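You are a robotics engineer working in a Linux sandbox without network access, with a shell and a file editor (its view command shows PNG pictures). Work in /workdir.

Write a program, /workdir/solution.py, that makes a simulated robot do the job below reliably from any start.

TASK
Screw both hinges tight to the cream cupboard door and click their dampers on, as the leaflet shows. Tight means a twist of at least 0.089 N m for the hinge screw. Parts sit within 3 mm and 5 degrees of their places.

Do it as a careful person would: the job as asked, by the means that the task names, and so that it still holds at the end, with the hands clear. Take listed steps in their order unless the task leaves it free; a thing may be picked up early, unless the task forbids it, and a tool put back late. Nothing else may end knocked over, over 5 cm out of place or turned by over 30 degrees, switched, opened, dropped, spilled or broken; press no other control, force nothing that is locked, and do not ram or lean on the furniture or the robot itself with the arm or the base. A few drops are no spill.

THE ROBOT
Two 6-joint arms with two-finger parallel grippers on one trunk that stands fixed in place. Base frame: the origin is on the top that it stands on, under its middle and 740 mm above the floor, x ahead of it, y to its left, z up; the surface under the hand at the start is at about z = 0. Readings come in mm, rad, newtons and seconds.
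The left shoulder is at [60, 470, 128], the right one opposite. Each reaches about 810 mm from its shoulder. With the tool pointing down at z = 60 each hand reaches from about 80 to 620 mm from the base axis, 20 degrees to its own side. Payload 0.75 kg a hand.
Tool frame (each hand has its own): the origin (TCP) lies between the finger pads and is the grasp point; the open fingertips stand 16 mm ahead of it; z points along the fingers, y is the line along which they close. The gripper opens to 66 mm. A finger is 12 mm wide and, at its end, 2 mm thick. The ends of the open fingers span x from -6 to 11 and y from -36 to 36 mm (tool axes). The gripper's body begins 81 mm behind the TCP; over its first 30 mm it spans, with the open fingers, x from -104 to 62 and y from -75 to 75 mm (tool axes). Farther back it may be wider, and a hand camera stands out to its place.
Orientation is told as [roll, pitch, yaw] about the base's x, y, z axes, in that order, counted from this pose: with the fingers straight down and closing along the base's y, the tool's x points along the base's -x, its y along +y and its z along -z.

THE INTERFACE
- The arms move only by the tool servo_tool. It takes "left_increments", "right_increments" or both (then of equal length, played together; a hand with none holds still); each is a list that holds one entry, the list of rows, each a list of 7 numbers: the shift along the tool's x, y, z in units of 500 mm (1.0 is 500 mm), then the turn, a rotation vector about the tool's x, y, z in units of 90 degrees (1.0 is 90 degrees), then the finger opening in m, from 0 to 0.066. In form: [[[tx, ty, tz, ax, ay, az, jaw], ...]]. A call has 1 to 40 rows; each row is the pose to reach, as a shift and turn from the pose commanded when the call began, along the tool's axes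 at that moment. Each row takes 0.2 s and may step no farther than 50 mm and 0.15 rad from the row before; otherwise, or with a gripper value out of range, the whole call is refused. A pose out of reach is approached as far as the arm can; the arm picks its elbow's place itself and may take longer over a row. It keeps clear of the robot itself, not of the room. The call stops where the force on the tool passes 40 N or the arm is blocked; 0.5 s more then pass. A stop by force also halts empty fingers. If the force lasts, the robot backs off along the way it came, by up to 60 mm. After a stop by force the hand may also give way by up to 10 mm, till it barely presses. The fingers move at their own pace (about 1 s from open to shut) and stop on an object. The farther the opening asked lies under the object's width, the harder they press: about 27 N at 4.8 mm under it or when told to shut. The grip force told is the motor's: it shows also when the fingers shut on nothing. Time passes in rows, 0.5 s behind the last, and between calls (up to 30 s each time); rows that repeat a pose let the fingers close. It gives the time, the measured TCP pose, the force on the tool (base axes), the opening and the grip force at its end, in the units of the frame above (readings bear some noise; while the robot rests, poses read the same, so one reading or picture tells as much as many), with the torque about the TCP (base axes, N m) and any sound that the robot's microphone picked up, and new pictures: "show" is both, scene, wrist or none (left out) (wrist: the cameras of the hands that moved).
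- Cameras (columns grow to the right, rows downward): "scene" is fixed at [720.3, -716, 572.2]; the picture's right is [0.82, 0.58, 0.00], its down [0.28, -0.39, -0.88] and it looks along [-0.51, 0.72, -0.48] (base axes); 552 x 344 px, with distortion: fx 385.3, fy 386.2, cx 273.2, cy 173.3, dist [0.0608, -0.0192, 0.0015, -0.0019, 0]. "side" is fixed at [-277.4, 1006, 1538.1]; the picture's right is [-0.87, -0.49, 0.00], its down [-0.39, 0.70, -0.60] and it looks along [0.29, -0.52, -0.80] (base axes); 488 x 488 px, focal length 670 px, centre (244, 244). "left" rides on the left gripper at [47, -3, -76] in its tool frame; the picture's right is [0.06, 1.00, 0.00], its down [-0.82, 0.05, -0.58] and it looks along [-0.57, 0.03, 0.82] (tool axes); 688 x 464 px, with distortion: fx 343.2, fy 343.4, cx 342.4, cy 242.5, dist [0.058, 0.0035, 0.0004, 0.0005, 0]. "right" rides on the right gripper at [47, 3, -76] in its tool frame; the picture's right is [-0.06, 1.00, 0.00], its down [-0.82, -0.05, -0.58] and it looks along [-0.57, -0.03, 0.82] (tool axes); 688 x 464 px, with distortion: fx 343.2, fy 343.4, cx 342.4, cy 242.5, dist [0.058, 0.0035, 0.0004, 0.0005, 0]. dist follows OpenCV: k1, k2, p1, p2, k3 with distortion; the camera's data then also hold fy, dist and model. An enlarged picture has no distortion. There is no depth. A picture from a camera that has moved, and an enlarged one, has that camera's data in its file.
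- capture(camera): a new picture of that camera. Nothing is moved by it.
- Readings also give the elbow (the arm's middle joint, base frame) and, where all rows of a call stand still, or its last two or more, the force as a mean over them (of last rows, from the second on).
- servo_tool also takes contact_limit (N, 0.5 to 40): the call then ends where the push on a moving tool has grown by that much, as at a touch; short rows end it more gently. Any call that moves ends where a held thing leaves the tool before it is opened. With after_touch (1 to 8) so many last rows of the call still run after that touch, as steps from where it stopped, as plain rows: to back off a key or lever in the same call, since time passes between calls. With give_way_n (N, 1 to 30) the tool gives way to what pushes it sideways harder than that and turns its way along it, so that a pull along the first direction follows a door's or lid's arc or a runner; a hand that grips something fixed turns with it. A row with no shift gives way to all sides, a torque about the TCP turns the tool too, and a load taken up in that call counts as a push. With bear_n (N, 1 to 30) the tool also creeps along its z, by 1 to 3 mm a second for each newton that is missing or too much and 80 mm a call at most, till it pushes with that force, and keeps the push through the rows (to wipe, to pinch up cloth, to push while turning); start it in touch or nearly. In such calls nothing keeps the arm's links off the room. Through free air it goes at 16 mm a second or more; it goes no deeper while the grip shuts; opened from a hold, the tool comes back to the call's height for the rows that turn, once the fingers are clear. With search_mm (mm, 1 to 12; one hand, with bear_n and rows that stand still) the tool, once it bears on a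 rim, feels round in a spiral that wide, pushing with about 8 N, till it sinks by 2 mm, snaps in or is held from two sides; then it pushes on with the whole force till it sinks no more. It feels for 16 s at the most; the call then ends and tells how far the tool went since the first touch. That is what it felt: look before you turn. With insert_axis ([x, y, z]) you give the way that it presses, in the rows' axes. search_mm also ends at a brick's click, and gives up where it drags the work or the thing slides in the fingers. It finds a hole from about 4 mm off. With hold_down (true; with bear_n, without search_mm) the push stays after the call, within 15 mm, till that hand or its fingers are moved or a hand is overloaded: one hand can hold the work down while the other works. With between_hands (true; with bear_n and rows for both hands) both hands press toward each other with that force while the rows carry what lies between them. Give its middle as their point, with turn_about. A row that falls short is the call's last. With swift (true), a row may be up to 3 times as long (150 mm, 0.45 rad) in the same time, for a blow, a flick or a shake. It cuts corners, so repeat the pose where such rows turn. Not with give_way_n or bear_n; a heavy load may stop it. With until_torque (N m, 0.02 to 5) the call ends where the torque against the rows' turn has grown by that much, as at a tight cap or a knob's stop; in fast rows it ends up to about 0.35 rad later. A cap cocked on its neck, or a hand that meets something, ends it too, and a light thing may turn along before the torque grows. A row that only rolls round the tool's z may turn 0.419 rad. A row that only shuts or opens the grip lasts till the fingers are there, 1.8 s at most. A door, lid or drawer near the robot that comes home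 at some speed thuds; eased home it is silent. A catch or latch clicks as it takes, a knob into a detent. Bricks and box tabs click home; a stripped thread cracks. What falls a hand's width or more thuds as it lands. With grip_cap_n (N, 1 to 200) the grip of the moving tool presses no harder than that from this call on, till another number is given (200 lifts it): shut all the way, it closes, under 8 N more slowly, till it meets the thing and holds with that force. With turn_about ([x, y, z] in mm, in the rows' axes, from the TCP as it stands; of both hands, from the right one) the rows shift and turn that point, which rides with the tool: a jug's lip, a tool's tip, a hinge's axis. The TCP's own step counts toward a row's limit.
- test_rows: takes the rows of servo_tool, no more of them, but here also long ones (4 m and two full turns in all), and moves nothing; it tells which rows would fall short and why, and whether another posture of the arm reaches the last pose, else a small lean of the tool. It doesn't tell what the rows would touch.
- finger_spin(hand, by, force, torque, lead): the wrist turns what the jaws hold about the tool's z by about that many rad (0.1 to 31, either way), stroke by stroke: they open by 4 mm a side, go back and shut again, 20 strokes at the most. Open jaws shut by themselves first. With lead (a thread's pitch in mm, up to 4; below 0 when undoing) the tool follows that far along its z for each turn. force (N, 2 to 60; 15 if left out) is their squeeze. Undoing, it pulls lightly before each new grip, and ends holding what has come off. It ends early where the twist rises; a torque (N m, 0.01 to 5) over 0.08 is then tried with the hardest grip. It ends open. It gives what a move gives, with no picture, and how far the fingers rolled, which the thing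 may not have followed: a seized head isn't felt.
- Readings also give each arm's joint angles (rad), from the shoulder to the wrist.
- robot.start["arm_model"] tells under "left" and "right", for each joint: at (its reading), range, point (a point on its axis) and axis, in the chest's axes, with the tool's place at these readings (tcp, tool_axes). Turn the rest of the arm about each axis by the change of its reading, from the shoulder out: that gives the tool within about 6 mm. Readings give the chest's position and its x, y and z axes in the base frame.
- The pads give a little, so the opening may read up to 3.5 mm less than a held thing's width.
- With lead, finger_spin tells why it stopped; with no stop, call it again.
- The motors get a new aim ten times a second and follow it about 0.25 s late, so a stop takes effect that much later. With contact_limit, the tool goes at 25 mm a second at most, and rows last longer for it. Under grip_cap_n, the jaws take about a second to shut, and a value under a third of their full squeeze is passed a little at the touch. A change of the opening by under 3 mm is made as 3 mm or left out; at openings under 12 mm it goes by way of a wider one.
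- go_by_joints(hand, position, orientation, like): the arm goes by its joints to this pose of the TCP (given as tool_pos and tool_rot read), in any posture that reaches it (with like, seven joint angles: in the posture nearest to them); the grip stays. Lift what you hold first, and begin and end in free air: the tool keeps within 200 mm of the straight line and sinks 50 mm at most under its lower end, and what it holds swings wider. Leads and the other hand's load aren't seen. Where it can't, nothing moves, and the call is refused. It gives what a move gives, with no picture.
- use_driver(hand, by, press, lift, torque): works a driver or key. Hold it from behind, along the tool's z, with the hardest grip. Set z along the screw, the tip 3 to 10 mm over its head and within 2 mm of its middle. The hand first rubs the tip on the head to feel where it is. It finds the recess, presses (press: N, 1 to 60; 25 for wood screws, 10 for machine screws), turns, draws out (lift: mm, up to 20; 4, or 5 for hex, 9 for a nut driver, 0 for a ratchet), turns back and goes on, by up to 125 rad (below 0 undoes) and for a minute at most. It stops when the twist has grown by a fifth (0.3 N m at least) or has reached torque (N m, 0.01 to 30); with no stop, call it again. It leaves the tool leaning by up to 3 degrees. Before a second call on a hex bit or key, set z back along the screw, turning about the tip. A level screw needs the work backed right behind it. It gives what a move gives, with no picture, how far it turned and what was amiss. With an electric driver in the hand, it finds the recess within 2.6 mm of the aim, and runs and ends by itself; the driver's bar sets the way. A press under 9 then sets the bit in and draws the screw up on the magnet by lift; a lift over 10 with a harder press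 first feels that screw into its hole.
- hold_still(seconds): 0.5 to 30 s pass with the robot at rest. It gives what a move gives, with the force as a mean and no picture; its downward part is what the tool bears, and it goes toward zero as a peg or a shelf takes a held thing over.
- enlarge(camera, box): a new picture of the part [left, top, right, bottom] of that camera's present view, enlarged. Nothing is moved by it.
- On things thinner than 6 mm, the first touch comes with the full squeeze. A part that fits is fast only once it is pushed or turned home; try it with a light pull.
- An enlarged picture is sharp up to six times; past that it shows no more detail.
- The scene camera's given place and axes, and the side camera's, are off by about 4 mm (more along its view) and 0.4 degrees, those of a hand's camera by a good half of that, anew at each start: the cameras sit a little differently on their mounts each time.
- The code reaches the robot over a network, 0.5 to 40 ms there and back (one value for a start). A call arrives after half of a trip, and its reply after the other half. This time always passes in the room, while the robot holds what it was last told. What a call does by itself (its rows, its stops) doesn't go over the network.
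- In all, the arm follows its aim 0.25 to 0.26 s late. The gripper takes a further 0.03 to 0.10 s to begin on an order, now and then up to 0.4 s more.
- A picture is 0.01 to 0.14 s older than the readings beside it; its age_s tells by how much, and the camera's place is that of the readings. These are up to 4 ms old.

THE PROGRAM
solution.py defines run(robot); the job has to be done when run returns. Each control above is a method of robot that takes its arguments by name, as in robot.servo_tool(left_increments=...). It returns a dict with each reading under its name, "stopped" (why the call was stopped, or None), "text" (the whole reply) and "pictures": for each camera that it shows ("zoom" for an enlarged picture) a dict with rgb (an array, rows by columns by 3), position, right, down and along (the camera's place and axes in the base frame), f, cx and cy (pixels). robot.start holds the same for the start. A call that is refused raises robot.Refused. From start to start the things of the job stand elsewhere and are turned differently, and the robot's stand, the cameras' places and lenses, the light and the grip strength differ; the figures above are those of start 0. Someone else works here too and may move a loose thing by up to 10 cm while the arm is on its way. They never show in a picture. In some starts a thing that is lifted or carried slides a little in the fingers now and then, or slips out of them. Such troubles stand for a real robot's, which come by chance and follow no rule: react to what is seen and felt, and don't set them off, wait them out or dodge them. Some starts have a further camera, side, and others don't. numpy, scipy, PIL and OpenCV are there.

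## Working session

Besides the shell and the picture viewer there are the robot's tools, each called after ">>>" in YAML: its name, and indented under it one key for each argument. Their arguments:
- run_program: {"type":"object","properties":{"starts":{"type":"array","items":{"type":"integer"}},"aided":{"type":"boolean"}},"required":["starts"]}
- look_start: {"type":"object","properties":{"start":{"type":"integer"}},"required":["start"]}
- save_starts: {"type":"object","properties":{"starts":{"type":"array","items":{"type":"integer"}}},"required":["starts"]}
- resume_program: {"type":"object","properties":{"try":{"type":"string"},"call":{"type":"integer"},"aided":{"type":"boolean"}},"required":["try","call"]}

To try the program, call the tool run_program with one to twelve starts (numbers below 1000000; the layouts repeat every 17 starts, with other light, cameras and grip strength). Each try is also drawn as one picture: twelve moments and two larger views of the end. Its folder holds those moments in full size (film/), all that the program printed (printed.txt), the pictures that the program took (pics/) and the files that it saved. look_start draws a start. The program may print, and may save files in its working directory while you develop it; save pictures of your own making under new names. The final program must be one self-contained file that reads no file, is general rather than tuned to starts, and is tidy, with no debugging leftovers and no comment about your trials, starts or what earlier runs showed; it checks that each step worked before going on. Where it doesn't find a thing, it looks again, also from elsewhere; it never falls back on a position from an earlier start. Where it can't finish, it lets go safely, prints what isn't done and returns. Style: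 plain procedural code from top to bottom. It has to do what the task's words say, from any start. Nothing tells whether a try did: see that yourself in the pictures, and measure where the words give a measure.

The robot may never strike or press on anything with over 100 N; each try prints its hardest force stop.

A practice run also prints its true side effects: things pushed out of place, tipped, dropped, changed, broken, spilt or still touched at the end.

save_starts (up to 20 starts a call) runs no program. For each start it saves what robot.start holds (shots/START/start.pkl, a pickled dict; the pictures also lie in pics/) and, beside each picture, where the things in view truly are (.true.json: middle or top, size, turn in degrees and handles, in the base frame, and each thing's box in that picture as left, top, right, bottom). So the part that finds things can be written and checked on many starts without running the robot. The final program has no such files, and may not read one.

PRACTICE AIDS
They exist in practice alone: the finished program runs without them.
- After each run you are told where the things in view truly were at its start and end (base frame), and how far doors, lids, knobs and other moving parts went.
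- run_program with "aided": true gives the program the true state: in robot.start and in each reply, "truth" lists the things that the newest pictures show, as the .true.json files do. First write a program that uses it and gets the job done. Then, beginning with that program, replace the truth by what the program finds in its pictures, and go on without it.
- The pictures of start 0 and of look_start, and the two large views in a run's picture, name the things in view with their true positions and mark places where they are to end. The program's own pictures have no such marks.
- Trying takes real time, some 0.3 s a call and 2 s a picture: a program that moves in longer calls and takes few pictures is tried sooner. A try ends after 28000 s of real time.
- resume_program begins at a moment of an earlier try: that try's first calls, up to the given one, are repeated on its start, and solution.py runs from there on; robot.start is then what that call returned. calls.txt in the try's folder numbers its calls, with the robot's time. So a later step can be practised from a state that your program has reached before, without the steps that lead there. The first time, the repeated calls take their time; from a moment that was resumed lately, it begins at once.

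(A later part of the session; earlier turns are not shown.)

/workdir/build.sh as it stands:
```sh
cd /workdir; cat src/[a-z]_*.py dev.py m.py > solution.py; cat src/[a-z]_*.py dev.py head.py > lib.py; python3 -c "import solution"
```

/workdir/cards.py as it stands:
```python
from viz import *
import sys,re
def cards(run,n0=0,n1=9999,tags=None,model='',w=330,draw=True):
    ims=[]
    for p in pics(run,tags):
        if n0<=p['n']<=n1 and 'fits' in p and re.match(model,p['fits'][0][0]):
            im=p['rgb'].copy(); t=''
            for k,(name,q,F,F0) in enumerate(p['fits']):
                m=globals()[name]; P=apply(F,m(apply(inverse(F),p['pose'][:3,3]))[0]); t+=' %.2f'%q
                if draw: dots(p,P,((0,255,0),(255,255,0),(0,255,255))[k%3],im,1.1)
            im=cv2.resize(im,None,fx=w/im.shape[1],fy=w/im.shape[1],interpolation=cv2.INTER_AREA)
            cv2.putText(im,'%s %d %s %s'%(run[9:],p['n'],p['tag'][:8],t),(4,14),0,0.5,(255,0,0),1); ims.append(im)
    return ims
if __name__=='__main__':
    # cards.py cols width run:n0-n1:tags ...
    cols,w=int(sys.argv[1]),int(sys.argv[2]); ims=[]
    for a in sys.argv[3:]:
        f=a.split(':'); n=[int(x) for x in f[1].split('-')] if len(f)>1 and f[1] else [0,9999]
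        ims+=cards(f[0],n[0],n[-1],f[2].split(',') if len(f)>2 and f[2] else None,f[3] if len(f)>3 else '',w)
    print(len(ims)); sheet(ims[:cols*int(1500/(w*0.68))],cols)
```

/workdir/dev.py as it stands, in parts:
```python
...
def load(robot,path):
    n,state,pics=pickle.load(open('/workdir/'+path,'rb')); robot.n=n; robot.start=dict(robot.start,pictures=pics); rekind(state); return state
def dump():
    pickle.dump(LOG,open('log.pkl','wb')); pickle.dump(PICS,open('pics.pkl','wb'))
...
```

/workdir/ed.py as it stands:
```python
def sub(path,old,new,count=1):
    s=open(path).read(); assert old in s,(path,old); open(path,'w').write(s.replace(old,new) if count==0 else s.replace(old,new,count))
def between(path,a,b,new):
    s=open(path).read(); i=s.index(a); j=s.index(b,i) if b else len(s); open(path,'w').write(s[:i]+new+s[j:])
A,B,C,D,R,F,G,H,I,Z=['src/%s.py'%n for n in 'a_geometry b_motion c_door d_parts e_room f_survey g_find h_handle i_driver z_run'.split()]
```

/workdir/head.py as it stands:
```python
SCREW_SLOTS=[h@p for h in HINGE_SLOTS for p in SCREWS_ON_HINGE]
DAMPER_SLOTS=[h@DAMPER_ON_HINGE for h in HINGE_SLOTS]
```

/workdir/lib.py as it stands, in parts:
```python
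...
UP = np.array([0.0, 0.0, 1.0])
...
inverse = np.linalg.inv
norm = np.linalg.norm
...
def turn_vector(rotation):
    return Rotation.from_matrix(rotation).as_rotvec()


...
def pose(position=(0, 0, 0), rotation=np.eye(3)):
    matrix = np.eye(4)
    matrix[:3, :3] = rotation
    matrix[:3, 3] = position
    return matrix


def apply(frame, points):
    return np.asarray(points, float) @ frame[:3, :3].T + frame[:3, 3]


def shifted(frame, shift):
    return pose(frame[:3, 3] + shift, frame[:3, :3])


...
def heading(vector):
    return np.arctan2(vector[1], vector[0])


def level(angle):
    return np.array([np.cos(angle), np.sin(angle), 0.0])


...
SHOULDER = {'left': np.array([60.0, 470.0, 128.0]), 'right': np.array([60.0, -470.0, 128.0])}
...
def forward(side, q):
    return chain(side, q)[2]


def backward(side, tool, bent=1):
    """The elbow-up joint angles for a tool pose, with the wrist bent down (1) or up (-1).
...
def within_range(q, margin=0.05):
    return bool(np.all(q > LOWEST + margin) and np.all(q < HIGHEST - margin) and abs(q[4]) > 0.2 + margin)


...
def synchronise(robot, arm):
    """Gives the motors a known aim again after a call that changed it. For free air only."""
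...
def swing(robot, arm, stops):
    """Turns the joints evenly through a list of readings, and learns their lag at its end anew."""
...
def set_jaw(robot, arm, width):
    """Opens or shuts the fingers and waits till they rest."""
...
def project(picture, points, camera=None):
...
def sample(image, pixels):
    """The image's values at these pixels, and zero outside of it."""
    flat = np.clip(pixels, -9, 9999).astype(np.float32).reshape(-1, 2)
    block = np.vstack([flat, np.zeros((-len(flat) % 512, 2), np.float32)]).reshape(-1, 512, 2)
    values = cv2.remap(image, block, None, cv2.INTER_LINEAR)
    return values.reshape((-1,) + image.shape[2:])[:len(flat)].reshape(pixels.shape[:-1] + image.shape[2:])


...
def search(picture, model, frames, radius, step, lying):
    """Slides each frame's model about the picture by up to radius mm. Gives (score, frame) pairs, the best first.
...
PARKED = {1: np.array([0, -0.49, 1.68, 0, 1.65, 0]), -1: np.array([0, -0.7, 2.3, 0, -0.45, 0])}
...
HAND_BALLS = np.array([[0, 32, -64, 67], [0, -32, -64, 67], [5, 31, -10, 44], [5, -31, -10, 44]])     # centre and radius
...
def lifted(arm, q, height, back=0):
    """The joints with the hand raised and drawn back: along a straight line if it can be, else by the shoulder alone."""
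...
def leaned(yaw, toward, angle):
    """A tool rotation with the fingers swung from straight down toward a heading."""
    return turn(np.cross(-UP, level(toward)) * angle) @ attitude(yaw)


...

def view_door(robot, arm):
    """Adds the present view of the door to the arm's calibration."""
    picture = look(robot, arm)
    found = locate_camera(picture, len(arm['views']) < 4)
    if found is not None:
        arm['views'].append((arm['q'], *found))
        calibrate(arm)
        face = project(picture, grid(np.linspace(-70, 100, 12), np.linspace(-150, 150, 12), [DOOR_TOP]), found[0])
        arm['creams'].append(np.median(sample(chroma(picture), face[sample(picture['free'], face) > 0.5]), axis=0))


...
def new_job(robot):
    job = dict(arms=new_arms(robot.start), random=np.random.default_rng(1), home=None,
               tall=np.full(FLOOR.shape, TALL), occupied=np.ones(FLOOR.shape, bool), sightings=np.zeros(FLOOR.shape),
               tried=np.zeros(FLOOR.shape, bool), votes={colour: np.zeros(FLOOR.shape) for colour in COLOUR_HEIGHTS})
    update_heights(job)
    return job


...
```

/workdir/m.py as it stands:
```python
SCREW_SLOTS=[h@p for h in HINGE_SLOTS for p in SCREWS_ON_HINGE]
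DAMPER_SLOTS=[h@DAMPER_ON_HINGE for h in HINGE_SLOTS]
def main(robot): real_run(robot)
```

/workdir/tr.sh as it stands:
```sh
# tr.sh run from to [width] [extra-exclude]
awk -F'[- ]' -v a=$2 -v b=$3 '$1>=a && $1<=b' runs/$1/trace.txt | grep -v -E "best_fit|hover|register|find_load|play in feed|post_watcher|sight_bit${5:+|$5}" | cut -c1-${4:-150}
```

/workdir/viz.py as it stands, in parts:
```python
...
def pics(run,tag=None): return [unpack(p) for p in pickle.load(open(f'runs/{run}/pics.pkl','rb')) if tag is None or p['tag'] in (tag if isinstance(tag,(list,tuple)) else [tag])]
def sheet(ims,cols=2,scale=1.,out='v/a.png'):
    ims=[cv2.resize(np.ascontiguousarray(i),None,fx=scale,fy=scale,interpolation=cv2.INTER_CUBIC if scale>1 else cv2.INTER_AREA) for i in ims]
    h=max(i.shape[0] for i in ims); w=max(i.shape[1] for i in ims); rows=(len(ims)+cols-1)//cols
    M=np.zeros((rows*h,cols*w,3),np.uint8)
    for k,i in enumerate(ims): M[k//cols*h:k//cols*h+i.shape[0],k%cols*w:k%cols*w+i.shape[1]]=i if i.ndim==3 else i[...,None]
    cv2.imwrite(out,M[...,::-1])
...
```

View /workdir/runs/055_start214/film.png

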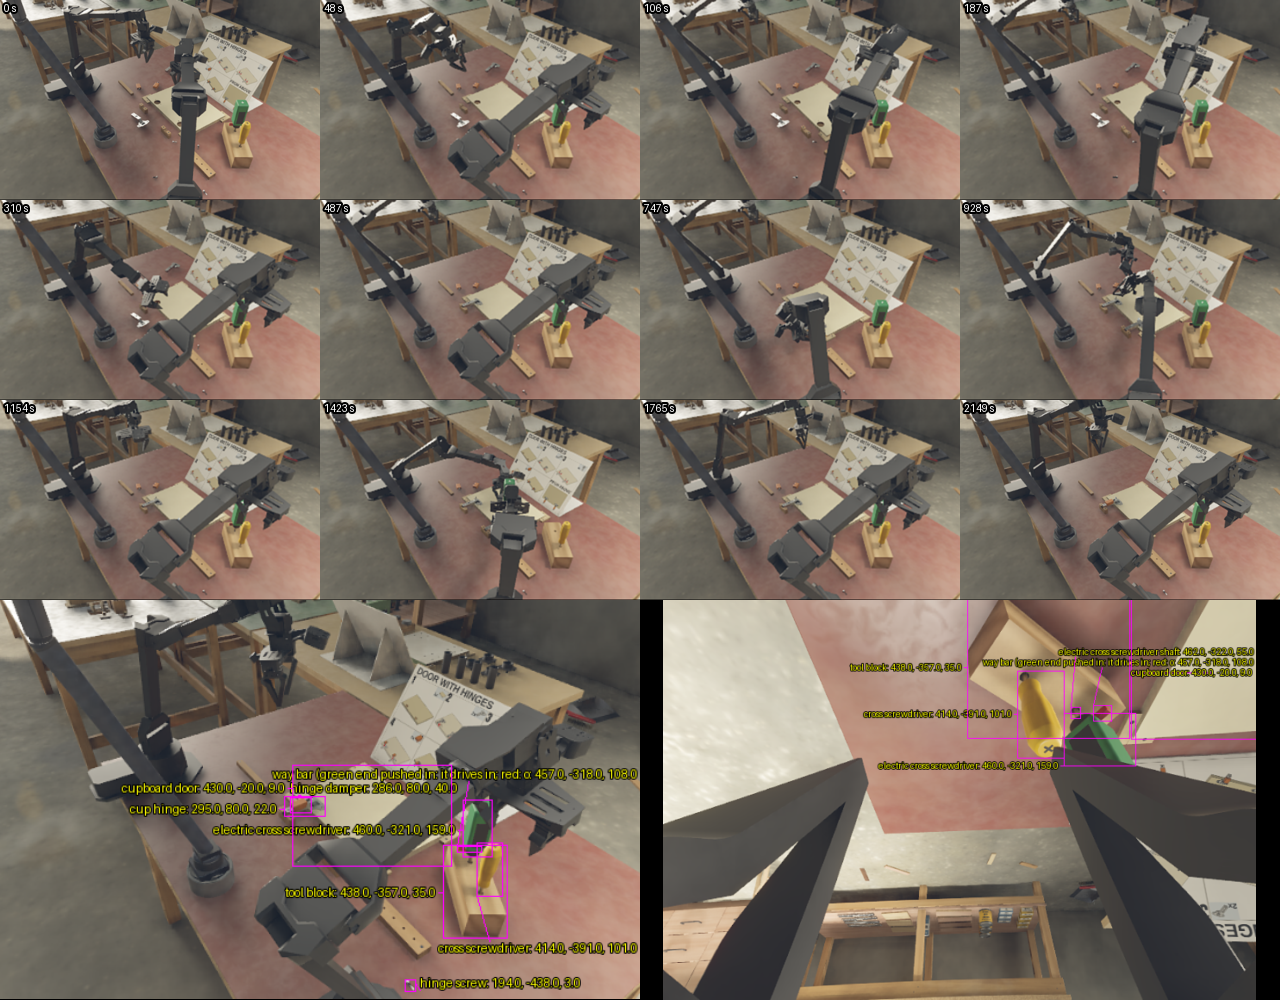

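```bash
cd /workdir && cat head.py > m.py && cat >> m.py <<'E'
def main(robot):
    job=new_job(robot); arm=job['arms']['right']
    swing(robot, arm, [lifted(arm, arm['q'], 120)]); synchronise(robot, arm); swing(robot, arm, [PARKED[1]]); synchronise(robot,arm)
    rnd=np.random.default_rng(0); out=[]; origin=inverse(forward('right',arm['aim']))
    while len(out)<700:
        h=rnd.uniform(-0.6,1.5); r=rnd.uniform(105,175)
        R=leaned(rnd.uniform(-np.pi,np.pi),h+np.pi+rnd.uniform(-1.6,1.6),rnd.uniform(0,0.8))
        tools=[pose(SHOULDER['right']*[1,1,0]+level(h)*(r+max(z-150,0))+UP*z,R) for z in [230]+list(range(170,9,-10))]
        qs=[backward('right',t) for t in tools]
        if not all(within_range(q,0.03) for q in qs) or abs(qs[0][5])>2.6: continue
        rows=[]
        for t in tools:
            row=origin@t; rows.append(np.r_[row[:3,3]/500,turn_vector(row[:3,:3])/(np.pi/2),0.066 if len(out)%2 else 0.02].tolist())
        try: t=robot.test_rows(right_increments=[rows])['text']
        except robot.Refused as e: t='refused '+str(e)
        out.append((tools,t,rows[0][6]))
    pickle.dump(out,open('probe.pkl','wb'))
    for o in out[:8]: print(o[1][:400])
E
sh build.sh
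```

```text
(no output)
```

>>> run_program:
  starts: [214]
  aided: true

```text
start 214: the program ran to its end; ended at 9 s after 704 calls; force stops 0; side effects: none; picture: runs/056_start214/film.png
truly, at the start (base frame, mm): cup hinge middle [611.0, 331.0, 11.0], turned -79.0 degrees; cup hinge middle [182.0, 23.0, 11.0], turned -176.0 degrees; hinge damper middle [323.0, 263.0, 9.0], turned 161.0 degrees; hinge screw middle [315.0, -264.0, 3.0], turned 164.0 degrees; hinge damper middle [420.0, 224.0, 9.0], turned -57.0 degrees; hinge screw middle [77.0, -283.0, 3.0], turned -161.0 degrees; hinge screw middle [194.0, -438.0, 3.0], turned -146.0 degrees; cupboard door middle [430.0, -20.0, 9.0], turned -90.0 degrees; electric cross screwdriver middle [461.0, -321.0, 159.0], turned -124.0 degrees; way bar (green end pushed in: it drives in; red: o middle [457.0, -319.0, 108.0], slid to 5.0 (shut -5.0, open 5.0); cross screwdriver middle [414.0, -391.0, 101.0], turned -125.0 degrees; tool block middle [438.0, -357.0, 35.0], turned -125.0 degrees; leaflet middle [707.0, -17.0, 133.0], turned -90.0 degrees
truly, at the end (base frame, mm): cup hinge middle [611.0, 331.0, 11.0], turned -79.0 degrees; cup hinge middle [182.0, 23.0, 11.0], turned -176.0 degrees; hinge damper middle [323.0, 263.0, 9.0], turned 161.0 degrees; hinge damper middle [420.0, 224.0, 9.0], turned -57.0 degrees; hinge screw middle [194.0, -438.0, 3.0], turned -146.0 degrees; cross screwdriver middle [414.0, -391.0, 101.0], turned -125.0 degrees; electric cross screwdriver middle [461.0, -321.0, 159.0], turned -124.0 degrees; way bar (green end pushed in: it drives in; red: o middle [457.0, -319.0, 108.0], slid to 5.0 (shut -5.0, open 5.0); cupboard door middle [430.0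, -20.0, 9.0], turned -90.0 degrees; tool block middle [438.0, -357.0, 35.0], turned -125.0 degrees; electric cross screwdriver shaft middle [462.0, -322.0, 55.0], turned to 0.0 degrees (shut 0.0, open 360.0)
truly, parts that move: way bar (green end pushed in: it drives in; red: o slides from -5 (shut) to 5 (open) mm: 5 at the start, 5 to 5 on the way, 5 at the end; electric cross screwdriver shaft turns from 0 (shut) to 360 (open) degrees: 0 at the start, 0 to 0 on the way, 0 at the end
every row is in reach
right hand would fall short: row 10, 11, 12, 13, 14, 15, 16, 17, 18 (row 10: the arm would meet the robot's body; short by 9.0 mm and 0.0 rad; no clear posture reaches the last pose from here)
every row is in reach
right hand would fall short: row 11, 12, 13, 14, 15, 16, 17, 18 (row 11: the arm would meet the robot's body; short by 9.0 mm and 0.0 rad; no clear posture reaches the last pose from here)
right hand would fall short: row 11, 12, 13, 14, 15, 16, 17, 18 (row 11: the arm would meet the robot's body; short by 5.0 mm and 0.0 rad; no clear posture reaches the last pose from here; it does with the tool turned by [-0.052, 0.506, -0.14] rad about the base axes)
every row is in reach
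right hand would fall short: row 8, 9, 10, 11, 12, 13, 14, 15, 16, 17, 18 (row 8: the arm would meet the robot's body; short by 5.0 mm and 0.0 rad; no clear posture reaches the last pose from here; it does with the tool turned by [-0.419, 0.0, 0.332] rad about the base axes)
right hand would fall short: row 9, 10, 11, 12, 13, 14, 15, 16, 17, 18 (row 9: the arm would meet the robot's body; short by 4.0 mm and 0.0 rad; no clear posture reaches the last pose from here)
```

```bash
cd /workdir && cat > t.py <<'E'
from viz import *
import re
out=pickle.load(open('runs/056_start214/probe.pkl','rb'))
foot=SHOULDER['right']*[1,1,0]
def off(tool):
    balls=apply(tool,HAND_BALLS[:,:3])-foot
    return np.hypot(np.maximum(norm(balls[:, :2], axis=1) - 80, 0), np.maximum(balls[:, 2] - 75, 0)) - HAND_BALLS[:, 3]
Bd=[];Free=[];kinds={}
for tools,t,jaw in out:
    m=re.search(r'\(row (\d+): ([^;]*); short by ([\d.]+)',t)
    if m:
        kinds[m.group(2)]=kinds.get(m.group(2),0)+1
        i=int(m.group(1))-1
        if i>1 and 'body' in m.group(2): Bd.append((shifted(tools[i],UP*float(m.group(3))),jaw)); Free+=[(x,jaw) for x in tools[:i]]
    elif 'every row' in t: Free+=[(x,jaw) for x in tools]
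    else: print(t[:100])
print(kinds,len(Bd),len(Free))
pickle.dump((Bd,Free),open('probe2.pkl','wb'))
for jaw in (0.066,0.02):
    o=np.array([off(t) for t,j in Bd if j==jaw]); print(jaw,np.percentile(o.min(1),[0,5,25,50,75,95,100]),np.bincount(o.argmin(1)))
    f=np.array([off(t).min() for t,j in Free if j==jaw]); print(np.percentile(f,[0,1,5]))
H=np.array([(heading(t[:3,3]-foot),off(t).min(),t[2,3]) for t,j in Bd])
for h in np.arange(-0.6,1.5,0.2):
    s=(H[:,0]>h)&(H[:,0]<h+0.2); print(round(h,1),s.sum(),np.percentile(H[s,1],[0,25,50,75,100]) if s.any() else '')
E
python3 t.py
```

```text
{"the arm would meet the robot's body": 503, 'joint 6 at its end (1 is at the shoulder)': 36, 'joint 5, 6 at its end (1 is at the shoulder)': 1} 503 7978
0.066 [-11.36  -6.57  -2.67   2.7    8.57  13.75  19.31] [  9  17 106 127]
[-10.8   -3.72   3.43]
0.02 [-11.38  -5.47  -1.18   4.13   8.7   14.06  19.55] [ 18  22 101 103]
[-12.2   -2.08   5.46]
-0.6 59 [-9.86 -2.62  6.51 11.22 19.55]
-0.4 60 [-11.38   1.1    7.77  10.28  15.59]
-0.2 42 [-7.36 -1.05  2.32  6.25 18.53]
0.0 57 [-8.34 -2.71  2.7   6.65 14.75]
0.2 40 [-8.44 -0.3   4.12  7.62 15.86]
0.4 56 [-11.36  -4.04   4.26   9.52  14.57]
0.6 42 [-9.58 -3.49  4.63  8.33 13.55]
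0.8 46 [-7.59 -2.18  4.23  8.09 17.04]
1.0 49 [-6.8  -2.63  0.74  3.29 15.01]
1.2 33 [-6.94 -1.92  0.13  4.84 19.28]
1.4 19 [-4.82  0.39  3.04  7.47 13.48]
```

```bash
cd /workdir && cat > t.py <<'E'
from viz import *
Bd,Free=pickle.load(open('runs/056_start214/probe2.pkl','rb')) if 0 else pickle.load(open('probe2.pkl','rb'))
foot=SHOULDER['right']*[1,1,0]
T=np.array([t for t,j in Bd]); Fr=np.array([t for t,j in Free])[::5]
def dist(T,p,K,mode):
    b=p[:4*K].reshape(K,4); b=np.vstack([b,b*[1,-1,1,1]])
    P=np.einsum('nij,kj->nki',T[:,:3,:3],b[:,:3])+T[:,None,:3,3]-foot
    f=p[4*K:]
    if mode=='cyl': d=np.hypot(np.maximum(norm(P[...,:2]-f[2:4],axis=-1)-f[0],0),np.maximum(P[...,2]-f[1],0))
    elif mode=='sph': d=norm(P-[f[2],f[3],f[1]],axis=-1)-f[0]
    elif mode=='box': d=norm(np.maximum(np.stack([P[...,0]-f[0],abs(P[...,1])-f[2],P[...,2]-f[1]],-1),0),axis=-1)
    return (d-b[:,3]).min(1)
rnd=np.random.default_rng(0)
for mode in ('cyl','sph','box'):
  for K in (2,3):
    best=None
    for it in range(8):
        b=np.array([[0,32,-64,67],[5,31,-10,44],[-30,10,-100,40],[40,0,-80,30]][:K],float)+rnd.normal(0,12,(K,4))*(it>0)
        f={'cyl':[80,75,0,0],'sph':[90,40,0,0],'box':[70,75,60]}[mode]
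        r=least_squares(lambda p:np.r_[dist(T,p,K,mode),np.minimum(dist(Fr,p,K,mode),0)],np.r_[b.ravel(),f],loss='soft_l1',max_nfev=60)
        if best is None or r.cost<best.cost: best=r
    d=dist(T,best.x,K,mode); print(mode,K,round(best.cost),np.percentile(d,[0,5,50,95,100]),best.x.round(0))
E
python3 t.py
```

```text
cyl 2 0 [0. 0. 0. 0. 0.] [ -89. -101.   74.   -0.   15.   50.   22.   -0.  173.   91.   -5.  -24.]
cyl 3 850 [-10.69  -4.07   0.2    5.02  19.73] [ -2.  35. -45.  34.   4.  34.   6.  13.  46.  -3. -98.  29. 110.  85.  -1.  -5.]
sph 2 3285 [-19.93 -10.68   2.14  14.38  23.32] [  9.   5.  24.  37.   1.  36. -17.  63.  80.  11.   7.  -2.]
sph 3 3290 [-20.84 -10.18   2.21  14.18  21.87] [  0.  36. -18.  82.  14.  18.  28.  49. -47.   8. -98.  32.  62.  10.   7.  -1.]
box 2 0 [-0. -0. -0. -0.  0.] [-21.  25. -39.  -0.  28.  52.  18.   0. 134. 116. 130.]
box 3 0 [-0. -0. -0. -0. -0.] [  -5.   44.  -47.  -13.   12.   53.   -8.    0.   -0.  -14. -135.    0.  141.  139.  135.]
```

```bash
cd /workdir && cat > t.py <<'E'
from viz import *
Bd,Free=pickle.load(open('probe2.pkl','rb'))
foot=SHOULDER['right']*[1,1,0]
T=np.array([t for t,j in Bd]); Fr=np.array([t for t,j in Free])[::7]
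def sd(v): return norm(np.maximum(v,0),axis=-1)+np.minimum(v.max(-1),0)
def dist(T,p,K,mode):
    b=p[:4*K].reshape(K,4); b=np.vstack([b,b*[1,-1,1,1]])
    P=np.einsum('nij,kj->nki',T[:,:3,:3],b[:,:3])+T[:,None,:3,3]-foot
    f=p[4*K:]
    if mode=='cyl': d=sd(np.stack([norm(P[...,:2]-f[2:4],axis=-1)-f[0],P[...,2]-f[1]],-1))
    elif mode=='sph': d=norm(P-[f[2],f[3],f[1]],axis=-1)-f[0]
    elif mode=='box': d=sd(np.stack([P[...,0]-f[0],abs(P[...,1])-f[2],P[...,2]-f[1]],-1))
    return (d-b[:,3]).min(1)
rnd=np.random.default_rng(0)
for mode in ('cyl','box'):
  for K in (2,3,4):
    best=None
    for it in range(8):
        b=np.array([[0,32,-64,67],[5,31,-10,44],[-30,10,-100,40],[40,0,-80,30]][:K],float)+rnd.normal(0,12,(K,4))*(it>0)
        f={'cyl':[80,75,0,0],'sph':[90,40,0,0],'box':[70,75,60]}[mode]
        r=least_squares(lambda p:np.r_[dist(T,p,K,mode),np.minimum(dist(Fr,p,K,mode),0)],np.r_[b.ravel(),f],loss='soft_l1',max_nfev=60)
        if best is None or r.cost<best.cost: best=r
    d=dist(T,best.x,K,mode); print(mode,K,round(best.cost),np.percentile(d,[0,5,50,95,100]),best.x.round(0))
E
python3 t.py
```

```text
cyl 2 899 [-13.27  -4.49   0.18   5.77  16.89] [  4.  34.   6.  12.  -1.  32. -50.  38. 110.  86.  -0.  -5.]
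cyl 3 876 [-13.41  -4.13   0.16   5.84  14.38] [  -0.   33.  -48.   36.    4.   34.    6.   12. -104.  -11. -121.   23.  111.   86.   -0.   -5.]
cyl 4 792 [-11.15  -3.86   0.14   4.96  14.36] [  -1.   36.  -45.   33.    4.   34.    7.   12.  -56.   -8. -132.   51.   44.    0. -104.   34.  110.   86.   -0.   -5.]
box 2 1583 [-18.18  -5.72   0.36   9.91  30.22] [ -3.  39. -57. -13.   4.  36.   6. -33. 145. 131. 130.]
box 3 1391 [-16.7   -5.66   0.35   8.36  22.11] [  5.  36.   8. -30.  37.  52. -42. -38. -11.  41. -43. -16. 141. 126. 126.]
box 4 1367 [-15.97  -5.56   0.32   8.16  22.04] [   5.   36.    7.   -5.   39.   56.  -37.  -18.  -16.   51.  -34.   -2.   50.   -4. -128.   35.  117.  102.  102.]
```

```bash
cd /workdir && python3 - <<'E'
from ed import *
sub('m.py',"    rnd=np.random","    set_jaw(robot,arm,20); synchronise(robot,arm)\n    rnd=np.random")
sub('m.py',"0.066 if len(out)%2 else 0.02","0.02")
sub('m.py',"out[:8]","out[:2]")
sub('m.py',"len(out)<700","len(out)<500")
E
sh build.sh
```

```text
(no output)
```

>>> run_program:
  starts: [214]
  aided: true

```text
start 214: the program ran to its end; ended at 11 s after 506 calls; force stops 0; side effects: none; picture: runs/057_start214/film.png
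truly, at the start (base frame, mm): cup hinge middle [611.0, 331.0, 11.0], turned -79.0 degrees; cup hinge middle [182.0, 23.0, 11.0], turned -176.0 degrees; hinge damper middle [323.0, 263.0, 9.0], turned 161.0 degrees; hinge screw middle [315.0, -264.0, 3.0], turned 164.0 degrees; hinge damper middle [420.0, 224.0, 9.0], turned -57.0 degrees; hinge screw middle [77.0, -283.0, 3.0], turned -161.0 degrees; hinge screw middle [194.0, -438.0, 3.0], turned -146.0 degrees; cupboard door middle [430.0, -20.0, 9.0], turned -90.0 degrees; electric cross screwdriver middle [461.0, -321.0, 159.0], turned -124.0 degrees; way bar (green end pushed in: it drives in; red: o middle [457.0, -319.0, 108.0], slid to 5.0 (shut -5.0, open 5.0); cross screwdriver middle [414.0, -391.0, 101.0], turned -125.0 degrees; tool block middle [438.0, -357.0, 35.0], turned -125.0 degrees; leaflet middle [707.0, -17.0, 133.0], turned -90.0 degrees
truly, at the end (base frame, mm): cup hinge middle [611.0, 331.0, 11.0], turned -79.0 degrees; cup hinge middle [182.0, 23.0, 11.0], turned -176.0 degrees; hinge damper middle [323.0, 263.0, 9.0], turned 161.0 degrees; hinge damper middle [420.0, 224.0, 9.0], turned -57.0 degrees; hinge screw middle [194.0, -438.0, 3.0], turned -146.0 degrees; cross screwdriver middle [414.0, -391.0, 101.0], turned -125.0 degrees; electric cross screwdriver middle [461.0, -321.0, 159.0], turned -124.0 degrees; way bar (green end pushed in: it drives in; red: o middle [457.0, -319.0, 108.0], slid to 5.0 (shut -5.0, open 5.0); cupboard door middle [430.0, -20.0, 9.0], turned -90.0 degrees; tool block middle [438.0, -357.0, 35.0], turned -125.0 degrees; electric cross screwdriver shaft middle [462.0, -322.0, 55.0], turned to 0.0 degrees (shut 0.0, open 360.0)
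truly, parts that move: way bar (green end pushed in: it drives in; red: o slides from -5 (shut) to 5 (open) mm: 5 at the start, 5 to 5 on the way, 5 at the end; electric cross screwdriver shaft turns from 0 (shut) to 360 (open) degrees: 0 at the start, 0 to 0 on the way, 0 at the end
every row is in reach
right hand would fall short: row 9, 10, 11, 12, 13, 14, 15, 16, 17, 18 (row 9: the arm would meet the robot's body; short by 5.0 mm and 0.0 rad; no clear posture reaches the last pose from here)
```

```bash
cd /workdir && cat > t.py <<'E'
from viz import *
import re
out=pickle.load(open('runs/057_start214/probe.pkl','rb'))
foot=SHOULDER['right']*[1,1,0]
Bd=[];Free=[]
for tools,t,jaw in out:
    m=re.search(r'\(row (\d+): ([^;]*); short by ([\d.]+)',t)
    if m:
        i=int(m.group(1))-1
        if i>1 and 'body' in m.group(2): Bd.append((shifted(tools[i],UP*float(m.group(3))),jaw)); Free+=[(x,jaw) for x in tools[:i]]
    elif 'every row' in t: Free+=[(x,jaw) for x in tools]
pickle.dump((Bd,Free),open('probe3.pkl','wb'))
T=np.array([t for t,j in Bd]); Fr=np.array([t for t,j in Free])[::5]; print(len(T))
def sd(v): return norm(np.maximum(v,0),axis=-1)+np.minimum(v.max(-1),0)
def dist(T,p,K):
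    b=p[:4*K].reshape(K,4); b=np.vstack([b,b*[1,-1,1,1]])
    P=np.einsum('nij,kj->nki',T[:,:3,:3],b[:,:3])+T[:,None,:3,3]-foot
    d=sd(np.stack([norm(P[...,:2]-[0,-5],axis=-1)-110,P[...,2]-86],-1))
    return (d-b[:,3]).min(1)
print(np.percentile(dist(T,np.array([4,34,6,12,-1,32,-50,38.]),2),[0,5,50,95,100]))
rnd=np.random.default_rng(0)
for K in (2,3):
    best=None
    for it in range(8):
        b=np.array([[0,32,-50,38],[5,11,6,12],[-30,10,-100,40],[40,0,-80,30]][:K],float)+rnd.normal(0,8,(K,4))*(it>0)
        r=least_squares(lambda p:np.r_[dist(T,p,K),np.minimum(dist(Fr,p,K),0)],b.ravel(),loss='soft_l1',max_nfev=60)
        if best is None or r.cost<best.cost: best=r
    d=dist(T,best.x,K); print(K,round(best.cost),np.percentile(d,[0,5,50,95,100]),best.x.round(0))
E
python3 t.py
```

```text
282
[-28.77 -19.65  -1.29  11.89  18.75]
2 642 [-13.52  -6.42   0.41   6.45  13.8 ] [  0.  13. -66.  43.   3.  11.   0.  17.]
3 568 [-9.73 -5.69  0.23  6.3   9.11] [  -0.    7.  -64.   45.    3.   11.    0.   17.    6. -104.  -71.    2.]
```

```bash
cd /workdir && cat > t.py <<'E'
from viz import *
foot=SHOULDER['right']*[1,1,0]
T=[];J=[];Fr=[];JF=[]
for f,jaw in (('probe2.pkl',66),('probe3.pkl',20)):
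    Bd,Free=pickle.load(open(f,'rb')); T+=[t for t,j in Bd]; J+=[jaw]*len(Bd); Fr+=[t for t,j in Free[::5]]; JF+=[jaw]*len(Free[::5])
T,J,Fr,JF=map(np.array,(T,J,Fr,JF))
def sd(v): return norm(np.maximum(v,0),axis=-1)+np.minimum(v.max(-1),0)
def dist(T,J,p,K):
    b=np.tile(p[:4*K].reshape(K,4),(len(T),1,1)); b[:,:2,1]+=J[:,None]/2; b=np.hstack([b,b*[1,-1,1,1]])
    P=np.einsum('nij,nkj->nki',T[:,:3,:3],b[...,:3])+T[:,None,:3,3]-foot
    f=p[4*K:]
    d=sd(np.stack([norm(P[...,:2],axis=-1)-f[0],P[...,2]-f[1]],-1))
    return (d-b[...,3]).min(1)
rnd=np.random.default_rng(0)
for K in (2,3):
    best=None
    for it in range(8):
        b=np.array([[0,0,-50,38],[5,0,6,12],[0,60,-80,20],[40,0,-80,30]][:K],float)+rnd.normal(0,6,(K,4))*(it>0)
        r=least_squares(lambda p:np.r_[dist(T,J,p,K),np.minimum(dist(Fr,JF,p,K),0)],np.r_[b.ravel(),110,86],loss='soft_l1',max_nfev=60)
        if best is None or r.cost<best.cost: best=r
    d=dist(T,J,best.x,K); print(K,round(best.cost),np.percentile(d,[0,5,50,95,100]),best.x.round(0))
    H=np.array([heading(t[:3,3]-foot) for t in T])
    print([d[(H>h)&(H<h+0.2)].mean().round(1) for h in np.arange(-0.6,1.5,0.2)])
E
python3 t.py
```

```text
2 1797 [-13.34  -4.82   0.3    7.63  18.14] [ -1.  -1. -54.  35.   3.   0.   7.   8. 113.  89.]
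[np.float64(2.5), np.float64(2.3), np.float64(0.7), np.float64(-0.7), np.float64(0.0), np.float64(0.5), np.float64(0.6), np.float64(0.2), np.float64(-0.9), np.float64(0.4), np.float64(1.4)]
3 1660 [-14.88  -4.34   0.28   6.74  16.21] [  -1.   -4.  -52.   32.    3.    0.    6.    6.   -1.   60. -116.   41.  115.   91.]
[np.float64(2.5), np.float64(2.2), np.float64(0.3), np.float64(-0.7), np.float64(0.1), np.float64(0.5), np.float64(0.8), np.float64(-0.2), np.float64(-0.8), np.float64(-0.1), np.float64(1.6)]
```

```bash
cd /workdir && sh tr.sh 055_start219 150 640 120 'play in|draw_out|locate_bit|sight_screw|relay_way|choose_way|lay_down' | head -70; echo; grep -h -B1 "start_screw . False" runs/05[05]*/trace.txt | grep -c "push_screw_in . True"; for r in runs/05[05]*; do grep -E "push_screw_in|start_screw" $r/trace.txt | grep -B1 "start_screw . False" | grep "push_screw_in . True" | sed "s|^|$r |"; done
```

```text
155-172 set_in r True  
176-177 seen_near [-0.33 -0.45  0.34 -0.01  0.01 -0.  ]
152-177 fit_hinge r True [-100.5 -100.    20.8] 
177-177 hint hinge [  0. 300.   0.]
184-190 pick l hinge True [ 11.12 304.83  16.86] w 16.30
192-196 set_in l True  
200-201 seen_near [-0.05 -0.54  0.64  0.    0.   -0.  ]
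190-201 fit_hinge l True [-100.5  100.    20.8] 
201-201 hint screw [-231. -231.    0.]
209-216 pick r screw True [-231.34 -229.54    6.14] w 7.80
218-230 push_screw_in r True [-94.5 -76.   30.6] 
216-235 start_screw r True [-94.5 -76.   30.6] 
235-235 hint screw [-111. -483.    0.]
242-249 pick r screw True [-107.06 -480.08    4.75] w 7.80
260-269 pick r screw True [-120.96 -429.15    4.47] w 7.80
273-303 push_screw_in r True [ -94.5 -124.    30.6] 
269-308 start_screw r True [ -94.5 -124.    30.6] 
308-308 hint screw [ 138. -147.    0.]
311-311 hint screw [-213. -330.    0.]
315-322 pick r screw True [-205.06 -330.14    4.64] w 8.00
332-339 pick r screw True [-273.99 -309.07    4.53] w 7.80
341-365 push_screw_in r True [-94.5 124.   30.6] 
339-370 start_screw r True [-94.5 124.   30.6] 
370-370 hint screw [ -33. -477.    0.]
373-373 hint screw [  42. -465.    0.]
375-375 hint screw [  -3. -492.    0.]
377-377 hint screw [117. 288.   0.]
380-380 hint screw [ 138. -162.    0.]
383-383 hint screw [ 138. -132.    0.]
385-385 hint screw [  -9. -462.    0.]
388-388 hint screw [   9. -483.    0.]
390-416 survey_again 
416-416 hint screw [ 138. -144.    0.]
419-419 hint screw [-171.  231.    0.]
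422-422 hint screw [ 138. -159.    0.]
426-426 hint screw [ 138. -180.    0.]
428-428 hint screw [120. 288.   0.]
432-432 hint screw [-342.   84.    0.]
434-434 hint screw [ 138. -129.    0.]
438-438 hint screw [-192.  -72.    0.]
440-468 survey_again 
468-468 hint screw [117. 288.   0.]
471-471 hint screw [-171.  237.    0.]
473-473 hint screw [-183.  -78.    0.]
476-476 hint screw [-327.  606.    0.]
479-479 hint screw [-342.   84.    0.]
482-482 hint screw [-399.  609.    0.]
484-484 hint screw [-399.  627.    0.]
486-486 hint screw [132.   9.   0.]
201-489 install screw left 1 t 1096.70
489-490 bend_wrist True
490-493 locate_driver True
493-496 bend_wrist True
498-499 find_handle <[  60.8 -310.3  150.2] z[0. 0. 1.]> [ 0.25 -1.04  1.11] [-0.12  0.07  4.12] tool [  60.59 -309.47  
489-504 take_driver True
504-530 drive_screw True
530-561 drive_screw True
561-592 drive_screw True
610-611 find_handle <[  58.7 -309.8  149.6] z[-0.01 -0.    1.  ]> [-2.1   0.56 -0.38] [-0.01 -0.39  1.57] tool [  61.16 
612-614 bend_wrist True
592-614 return_driver True
614-614 hint screw [117. 288.   0.]
616-616 hint screw [-171.  237.    0.]
618-618 hint screw [-183.  -78.    0.]
621-621 hint screw [-327.  606.    0.]
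624-624 hint screw [-342.   84.    0.]
627-627 hint screw [-399.  609.    0.]
630-630 hint screw [-399.  627.    0.]
632-632 hint screw [132.   9.   0.]
635-660 survey_again 

0
runs/055_start207 559-590 push_screw_in r True [-94.5  76.   30.6] 
runs/055_start214 416-466 push_screw_in r True [-94.5 124.   30.6] 
```

```bash
cd /workdir && cat > t.py <<'E'
from viz import *
ims=[]
for run,P in (('055_start219',[-146,-116,3]),('055_start220',[-145,-179,9])):
    P=np.array(P,float); c=[]
    for p in pics(run):
        if p['rgb'].shape[1]<600 or p['n']>(150 if run.endswith('219') else 400): continue
        d=P-p['pose'][:3,3]; u=project(p,P)[0] if project(p,P).ndim>1 else project(p,P)
        if d@p['pose'][:3,2]>50 and 40<u[0]<p['rgb'].shape[1]-40 and 40<u[1]<p['rgb'].shape[0]-40 and sample(p['free'],u[None])[0]>0.5: c.append((p['f']/norm(d),p,u))
    c.sort(key=lambda x:-x[0])
    for s,p,u in c[:4]:
        h=int(45*s); x,y=int(u[0]),int(u[1]); im=cv2.getRectSubPix(p['rgb'],(2*h,2*h),(x,y)); im=cv2.resize(im,(360,360),interpolation=cv2.INTER_CUBIC)
        cv2.putText(im,'%s %d %s'%(run[9:],p['n'],p['tag']),(4,14),0,0.5,(255,0,0),1); ims.append(im)
sheet(ims,4)
E
python3 t.py; sh tr.sh 055_start220 900 1600 120 'play in|draw_out|locate_bit|sight_screw|hint screw|survey' | grep -A70 -m1 "hint damper" | head -80
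```

```text
1406-1406 hint damper [-288.   99.    0.]
1408-1408 choose_way r 0
1414-1422 pick r damper True [-294.85  100.52    0.41] w 22.20
1426-1434 set_in r True  snap
1438-1439 seen_near [-0.85 -0.7  -0.26 -0.    0.03  0.  ]
1422-1439 click_damper_on r True [-150.2 -100.    31.6] snap
1439-1439 hint damper [-207.  219.    0.]
1442-1442 choose_way l 0
1446-1446 choose_way l 0
1451-1451 choose_way l 0
1461-1461 hint damper [-210.  222.    0.]
1463-1463 choose_way l 0
1467-1467 choose_way l 0
1471-1471 choose_way l 0
1476-1476 relay_way 3.93 l <[-276.  258.    0.] z[0. 0. 1.]>
1476-1476 choose_way l None
1481-1481 relay_way 4.24 l <[-294.  237.    0.] z[0. 0. 1.]>
1481-1481 choose_way l None
1485-1485 relay_way 7.19 l <[-312.  225.    0.] z[0. 0. 1.]>
1485-1485 choose_way l 0
1488-1496 pick l damper False [-203.12  229.37    0.45] w 65.90
1498-1498 relay_way 8.00 l <[-288.  264.    0.] z[0. 0. 1.]>
1498-1498 choose_way l 0
1503-1503 relay_way 7.84 l <[-273.  138.    0.] z[0. 0. 1.]>
1503-1503 choose_way l None
1507-1507 relay_way 7.81 l <[-258.  276.    0.] z[0. 0. 1.]>
1507-1507 choose_way l None
1513-1513 relay_way 8.45 l <[-255.  321.    0.] z[0. 0. 1.]>
1513-1513 choose_way l None
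1518-1518 relay_way 8.35 l <[-315.  249.    0.] z[0. 0. 1.]>
1518-1518 choose_way l None
1522-1522 relay_way 8.28 l <[-273.  303.    0.] z[0. 0. 1.]>
1522-1522 choose_way l None
1526-1526 relay_way 8.13 l <[-291.  312.    0.] z[0. 0. 1.]>
1526-1526 choose_way l None
1528-1536 pick l damper False [-205.14  229.27    1.98] w 65.80
1538-1538 relay_way 8.94 l <[-249.  318.    0.] z[0. 0. 1.]>
1538-1538 choose_way l None
1543-1543 relay_way 9.04 l <[-279.  288.    0.] z[0. 0. 1.]>
1543-1543 choose_way l None
1554-1554 hint damper [-207.  237.    0.]
1556-1556 relay_way 7.74 l <[-288.  231.    0.] z[0. 0. 1.]>
1556-1556 choose_way l None
1406-1561 install damper left 1 t 3616.00
```

View /workdir/v/a.png

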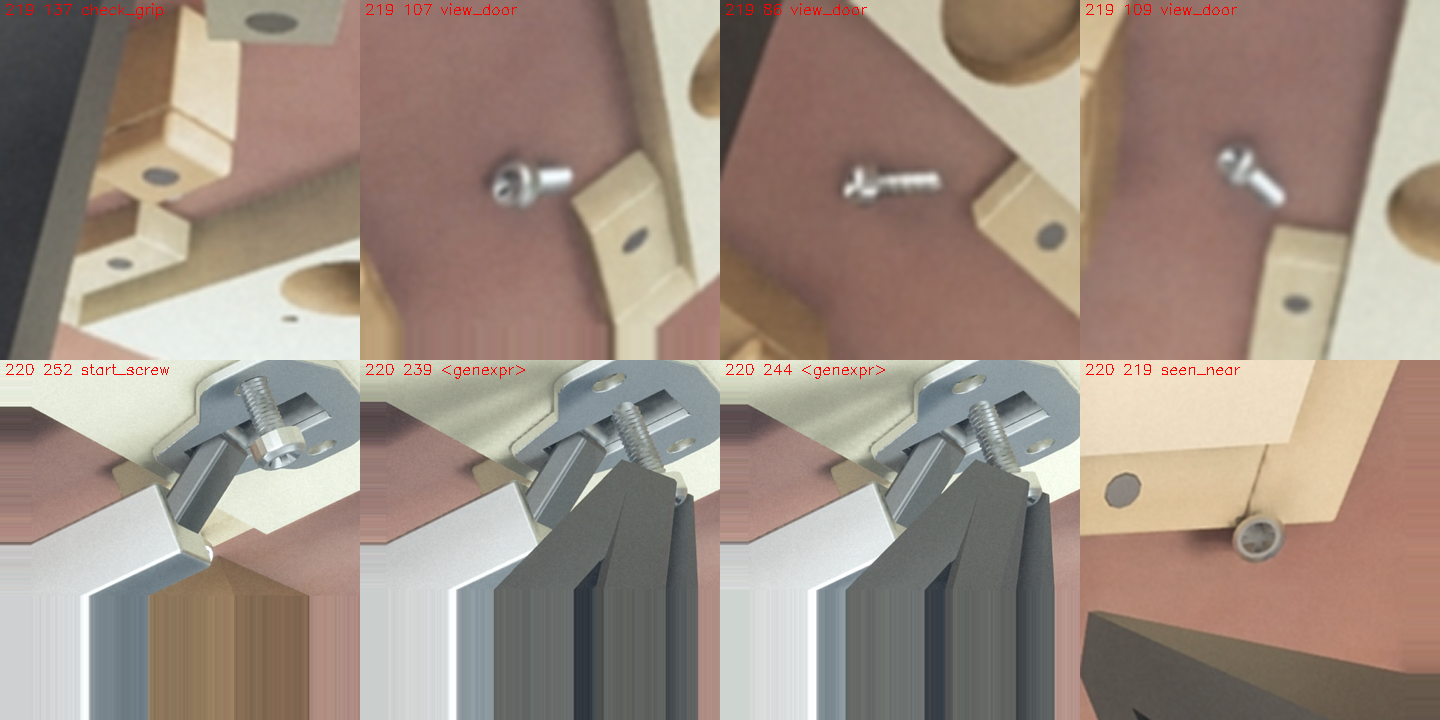

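```bash
cd /workdir && cat > t.py <<'E'
from cards import *
ims=cards('055_start220',1440,1448,w=360)+cards('055_start220',1486,1489,w=360)[:1]
run='055_start220'; P=np.array([-145,-179,9.]); c=[]
for p in pics(run,['view_door','survey','inspect','seen_near']):
    d=P-p['pose'][:3,3]; u=project(p,P).reshape(2)
    if d@p['pose'][:3,2]>50 and 30<u[0]<p['rgb'].shape[1]-30 and 30<u[1]<p['rgb'].shape[0]-30 and sample(p['free'],u[None])[0]>0.5: c.append((p['f']/norm(d),p,u))
c.sort(key=lambda x:-x[0])
for s,p,u in c[:7]:
    h=int(35*s); im=cv2.resize(cv2.getRectSubPix(p['rgb'],(2*h,2*h),(int(u[0]),int(u[1]))),(360,300),interpolation=cv2.INTER_CUBIC)
    cv2.putText(im,'%s %d %s'%(run[9:],p['n'],p['tag']),(4,14),0,0.5,(255,0,0),1); ims.append(im)
sheet(ims,4)
L=pickle.load(open(f'runs/{run}/log.pkl','rb')); last=None
for n,nm,k,r in L:
    for t in r.get('truth') or []:
        if 'damper' in t['name'] and t['centre'][1]>150 and t['centre']!=last: print(n,t['centre'],t.get('size')); last=t['centre']
E
python3 t.py | head -20; grep -E "hint screw" runs/055_start220/trace.txt | grep -E "\[-1[345].\. +-1[6789]" | head -3
```

```text
1 [505.0, 218.0, 9.0] [23.0, 55.0, 17.0]
413 [506.0, 217.0, 9.0] [23.0, 55.0, 17.0]
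414 [507.0, 215.0, 9.0] [23.0, 55.0, 17.0]
415 [508.0, 215.0, 9.0] [23.0, 55.0, 17.0]
416 [510.0, 215.0, 9.0] [23.0, 55.0, 17.0]
417 [511.0, 214.0, 9.0] [23.0, 55.0, 17.0]
418 [512.0, 214.0, 9.0] [23.0, 55.0, 17.0]
419 [515.0, 211.0, 8.0] [23.0, 55.0, 17.0]
420 [517.0, 213.0, 13.0] [23.0, 55.0, 17.0]
421 [516.0, 212.0, 14.0] [23.0, 55.0, 17.0]
422 [520.0, 210.0, 9.0] [23.0, 55.0, 17.0]
536 [522.0, 209.0, 8.0] [23.0, 55.0, 17.0]
537 [523.0, 209.0, 8.0] [23.0, 55.0, 17.0]
538 [524.0, 209.0, 8.0] [23.0, 55.0, 17.0]
539 [524.0, 208.0, 8.0] [23.0, 55.0, 17.0]
540 [525.0, 208.0, 8.0] [23.0, 55.0, 17.0]
541 [525.0, 208.0, 9.0] [23.0, 55.0, 17.0]
542 [527.0, 207.0, 8.0] [23.0, 55.0, 17.0]
543 [529.0, 206.0, 8.0] [23.0, 55.0, 17.0]
544 [528.0, 210.0, 12.0] [23.0, 55.0, 17.0]
438-438 hint screw [-147. -183.    0.]
451-451 hint screw [-144. -180.    0.]
466-466 hint screw [-135. -192.    0.]
```

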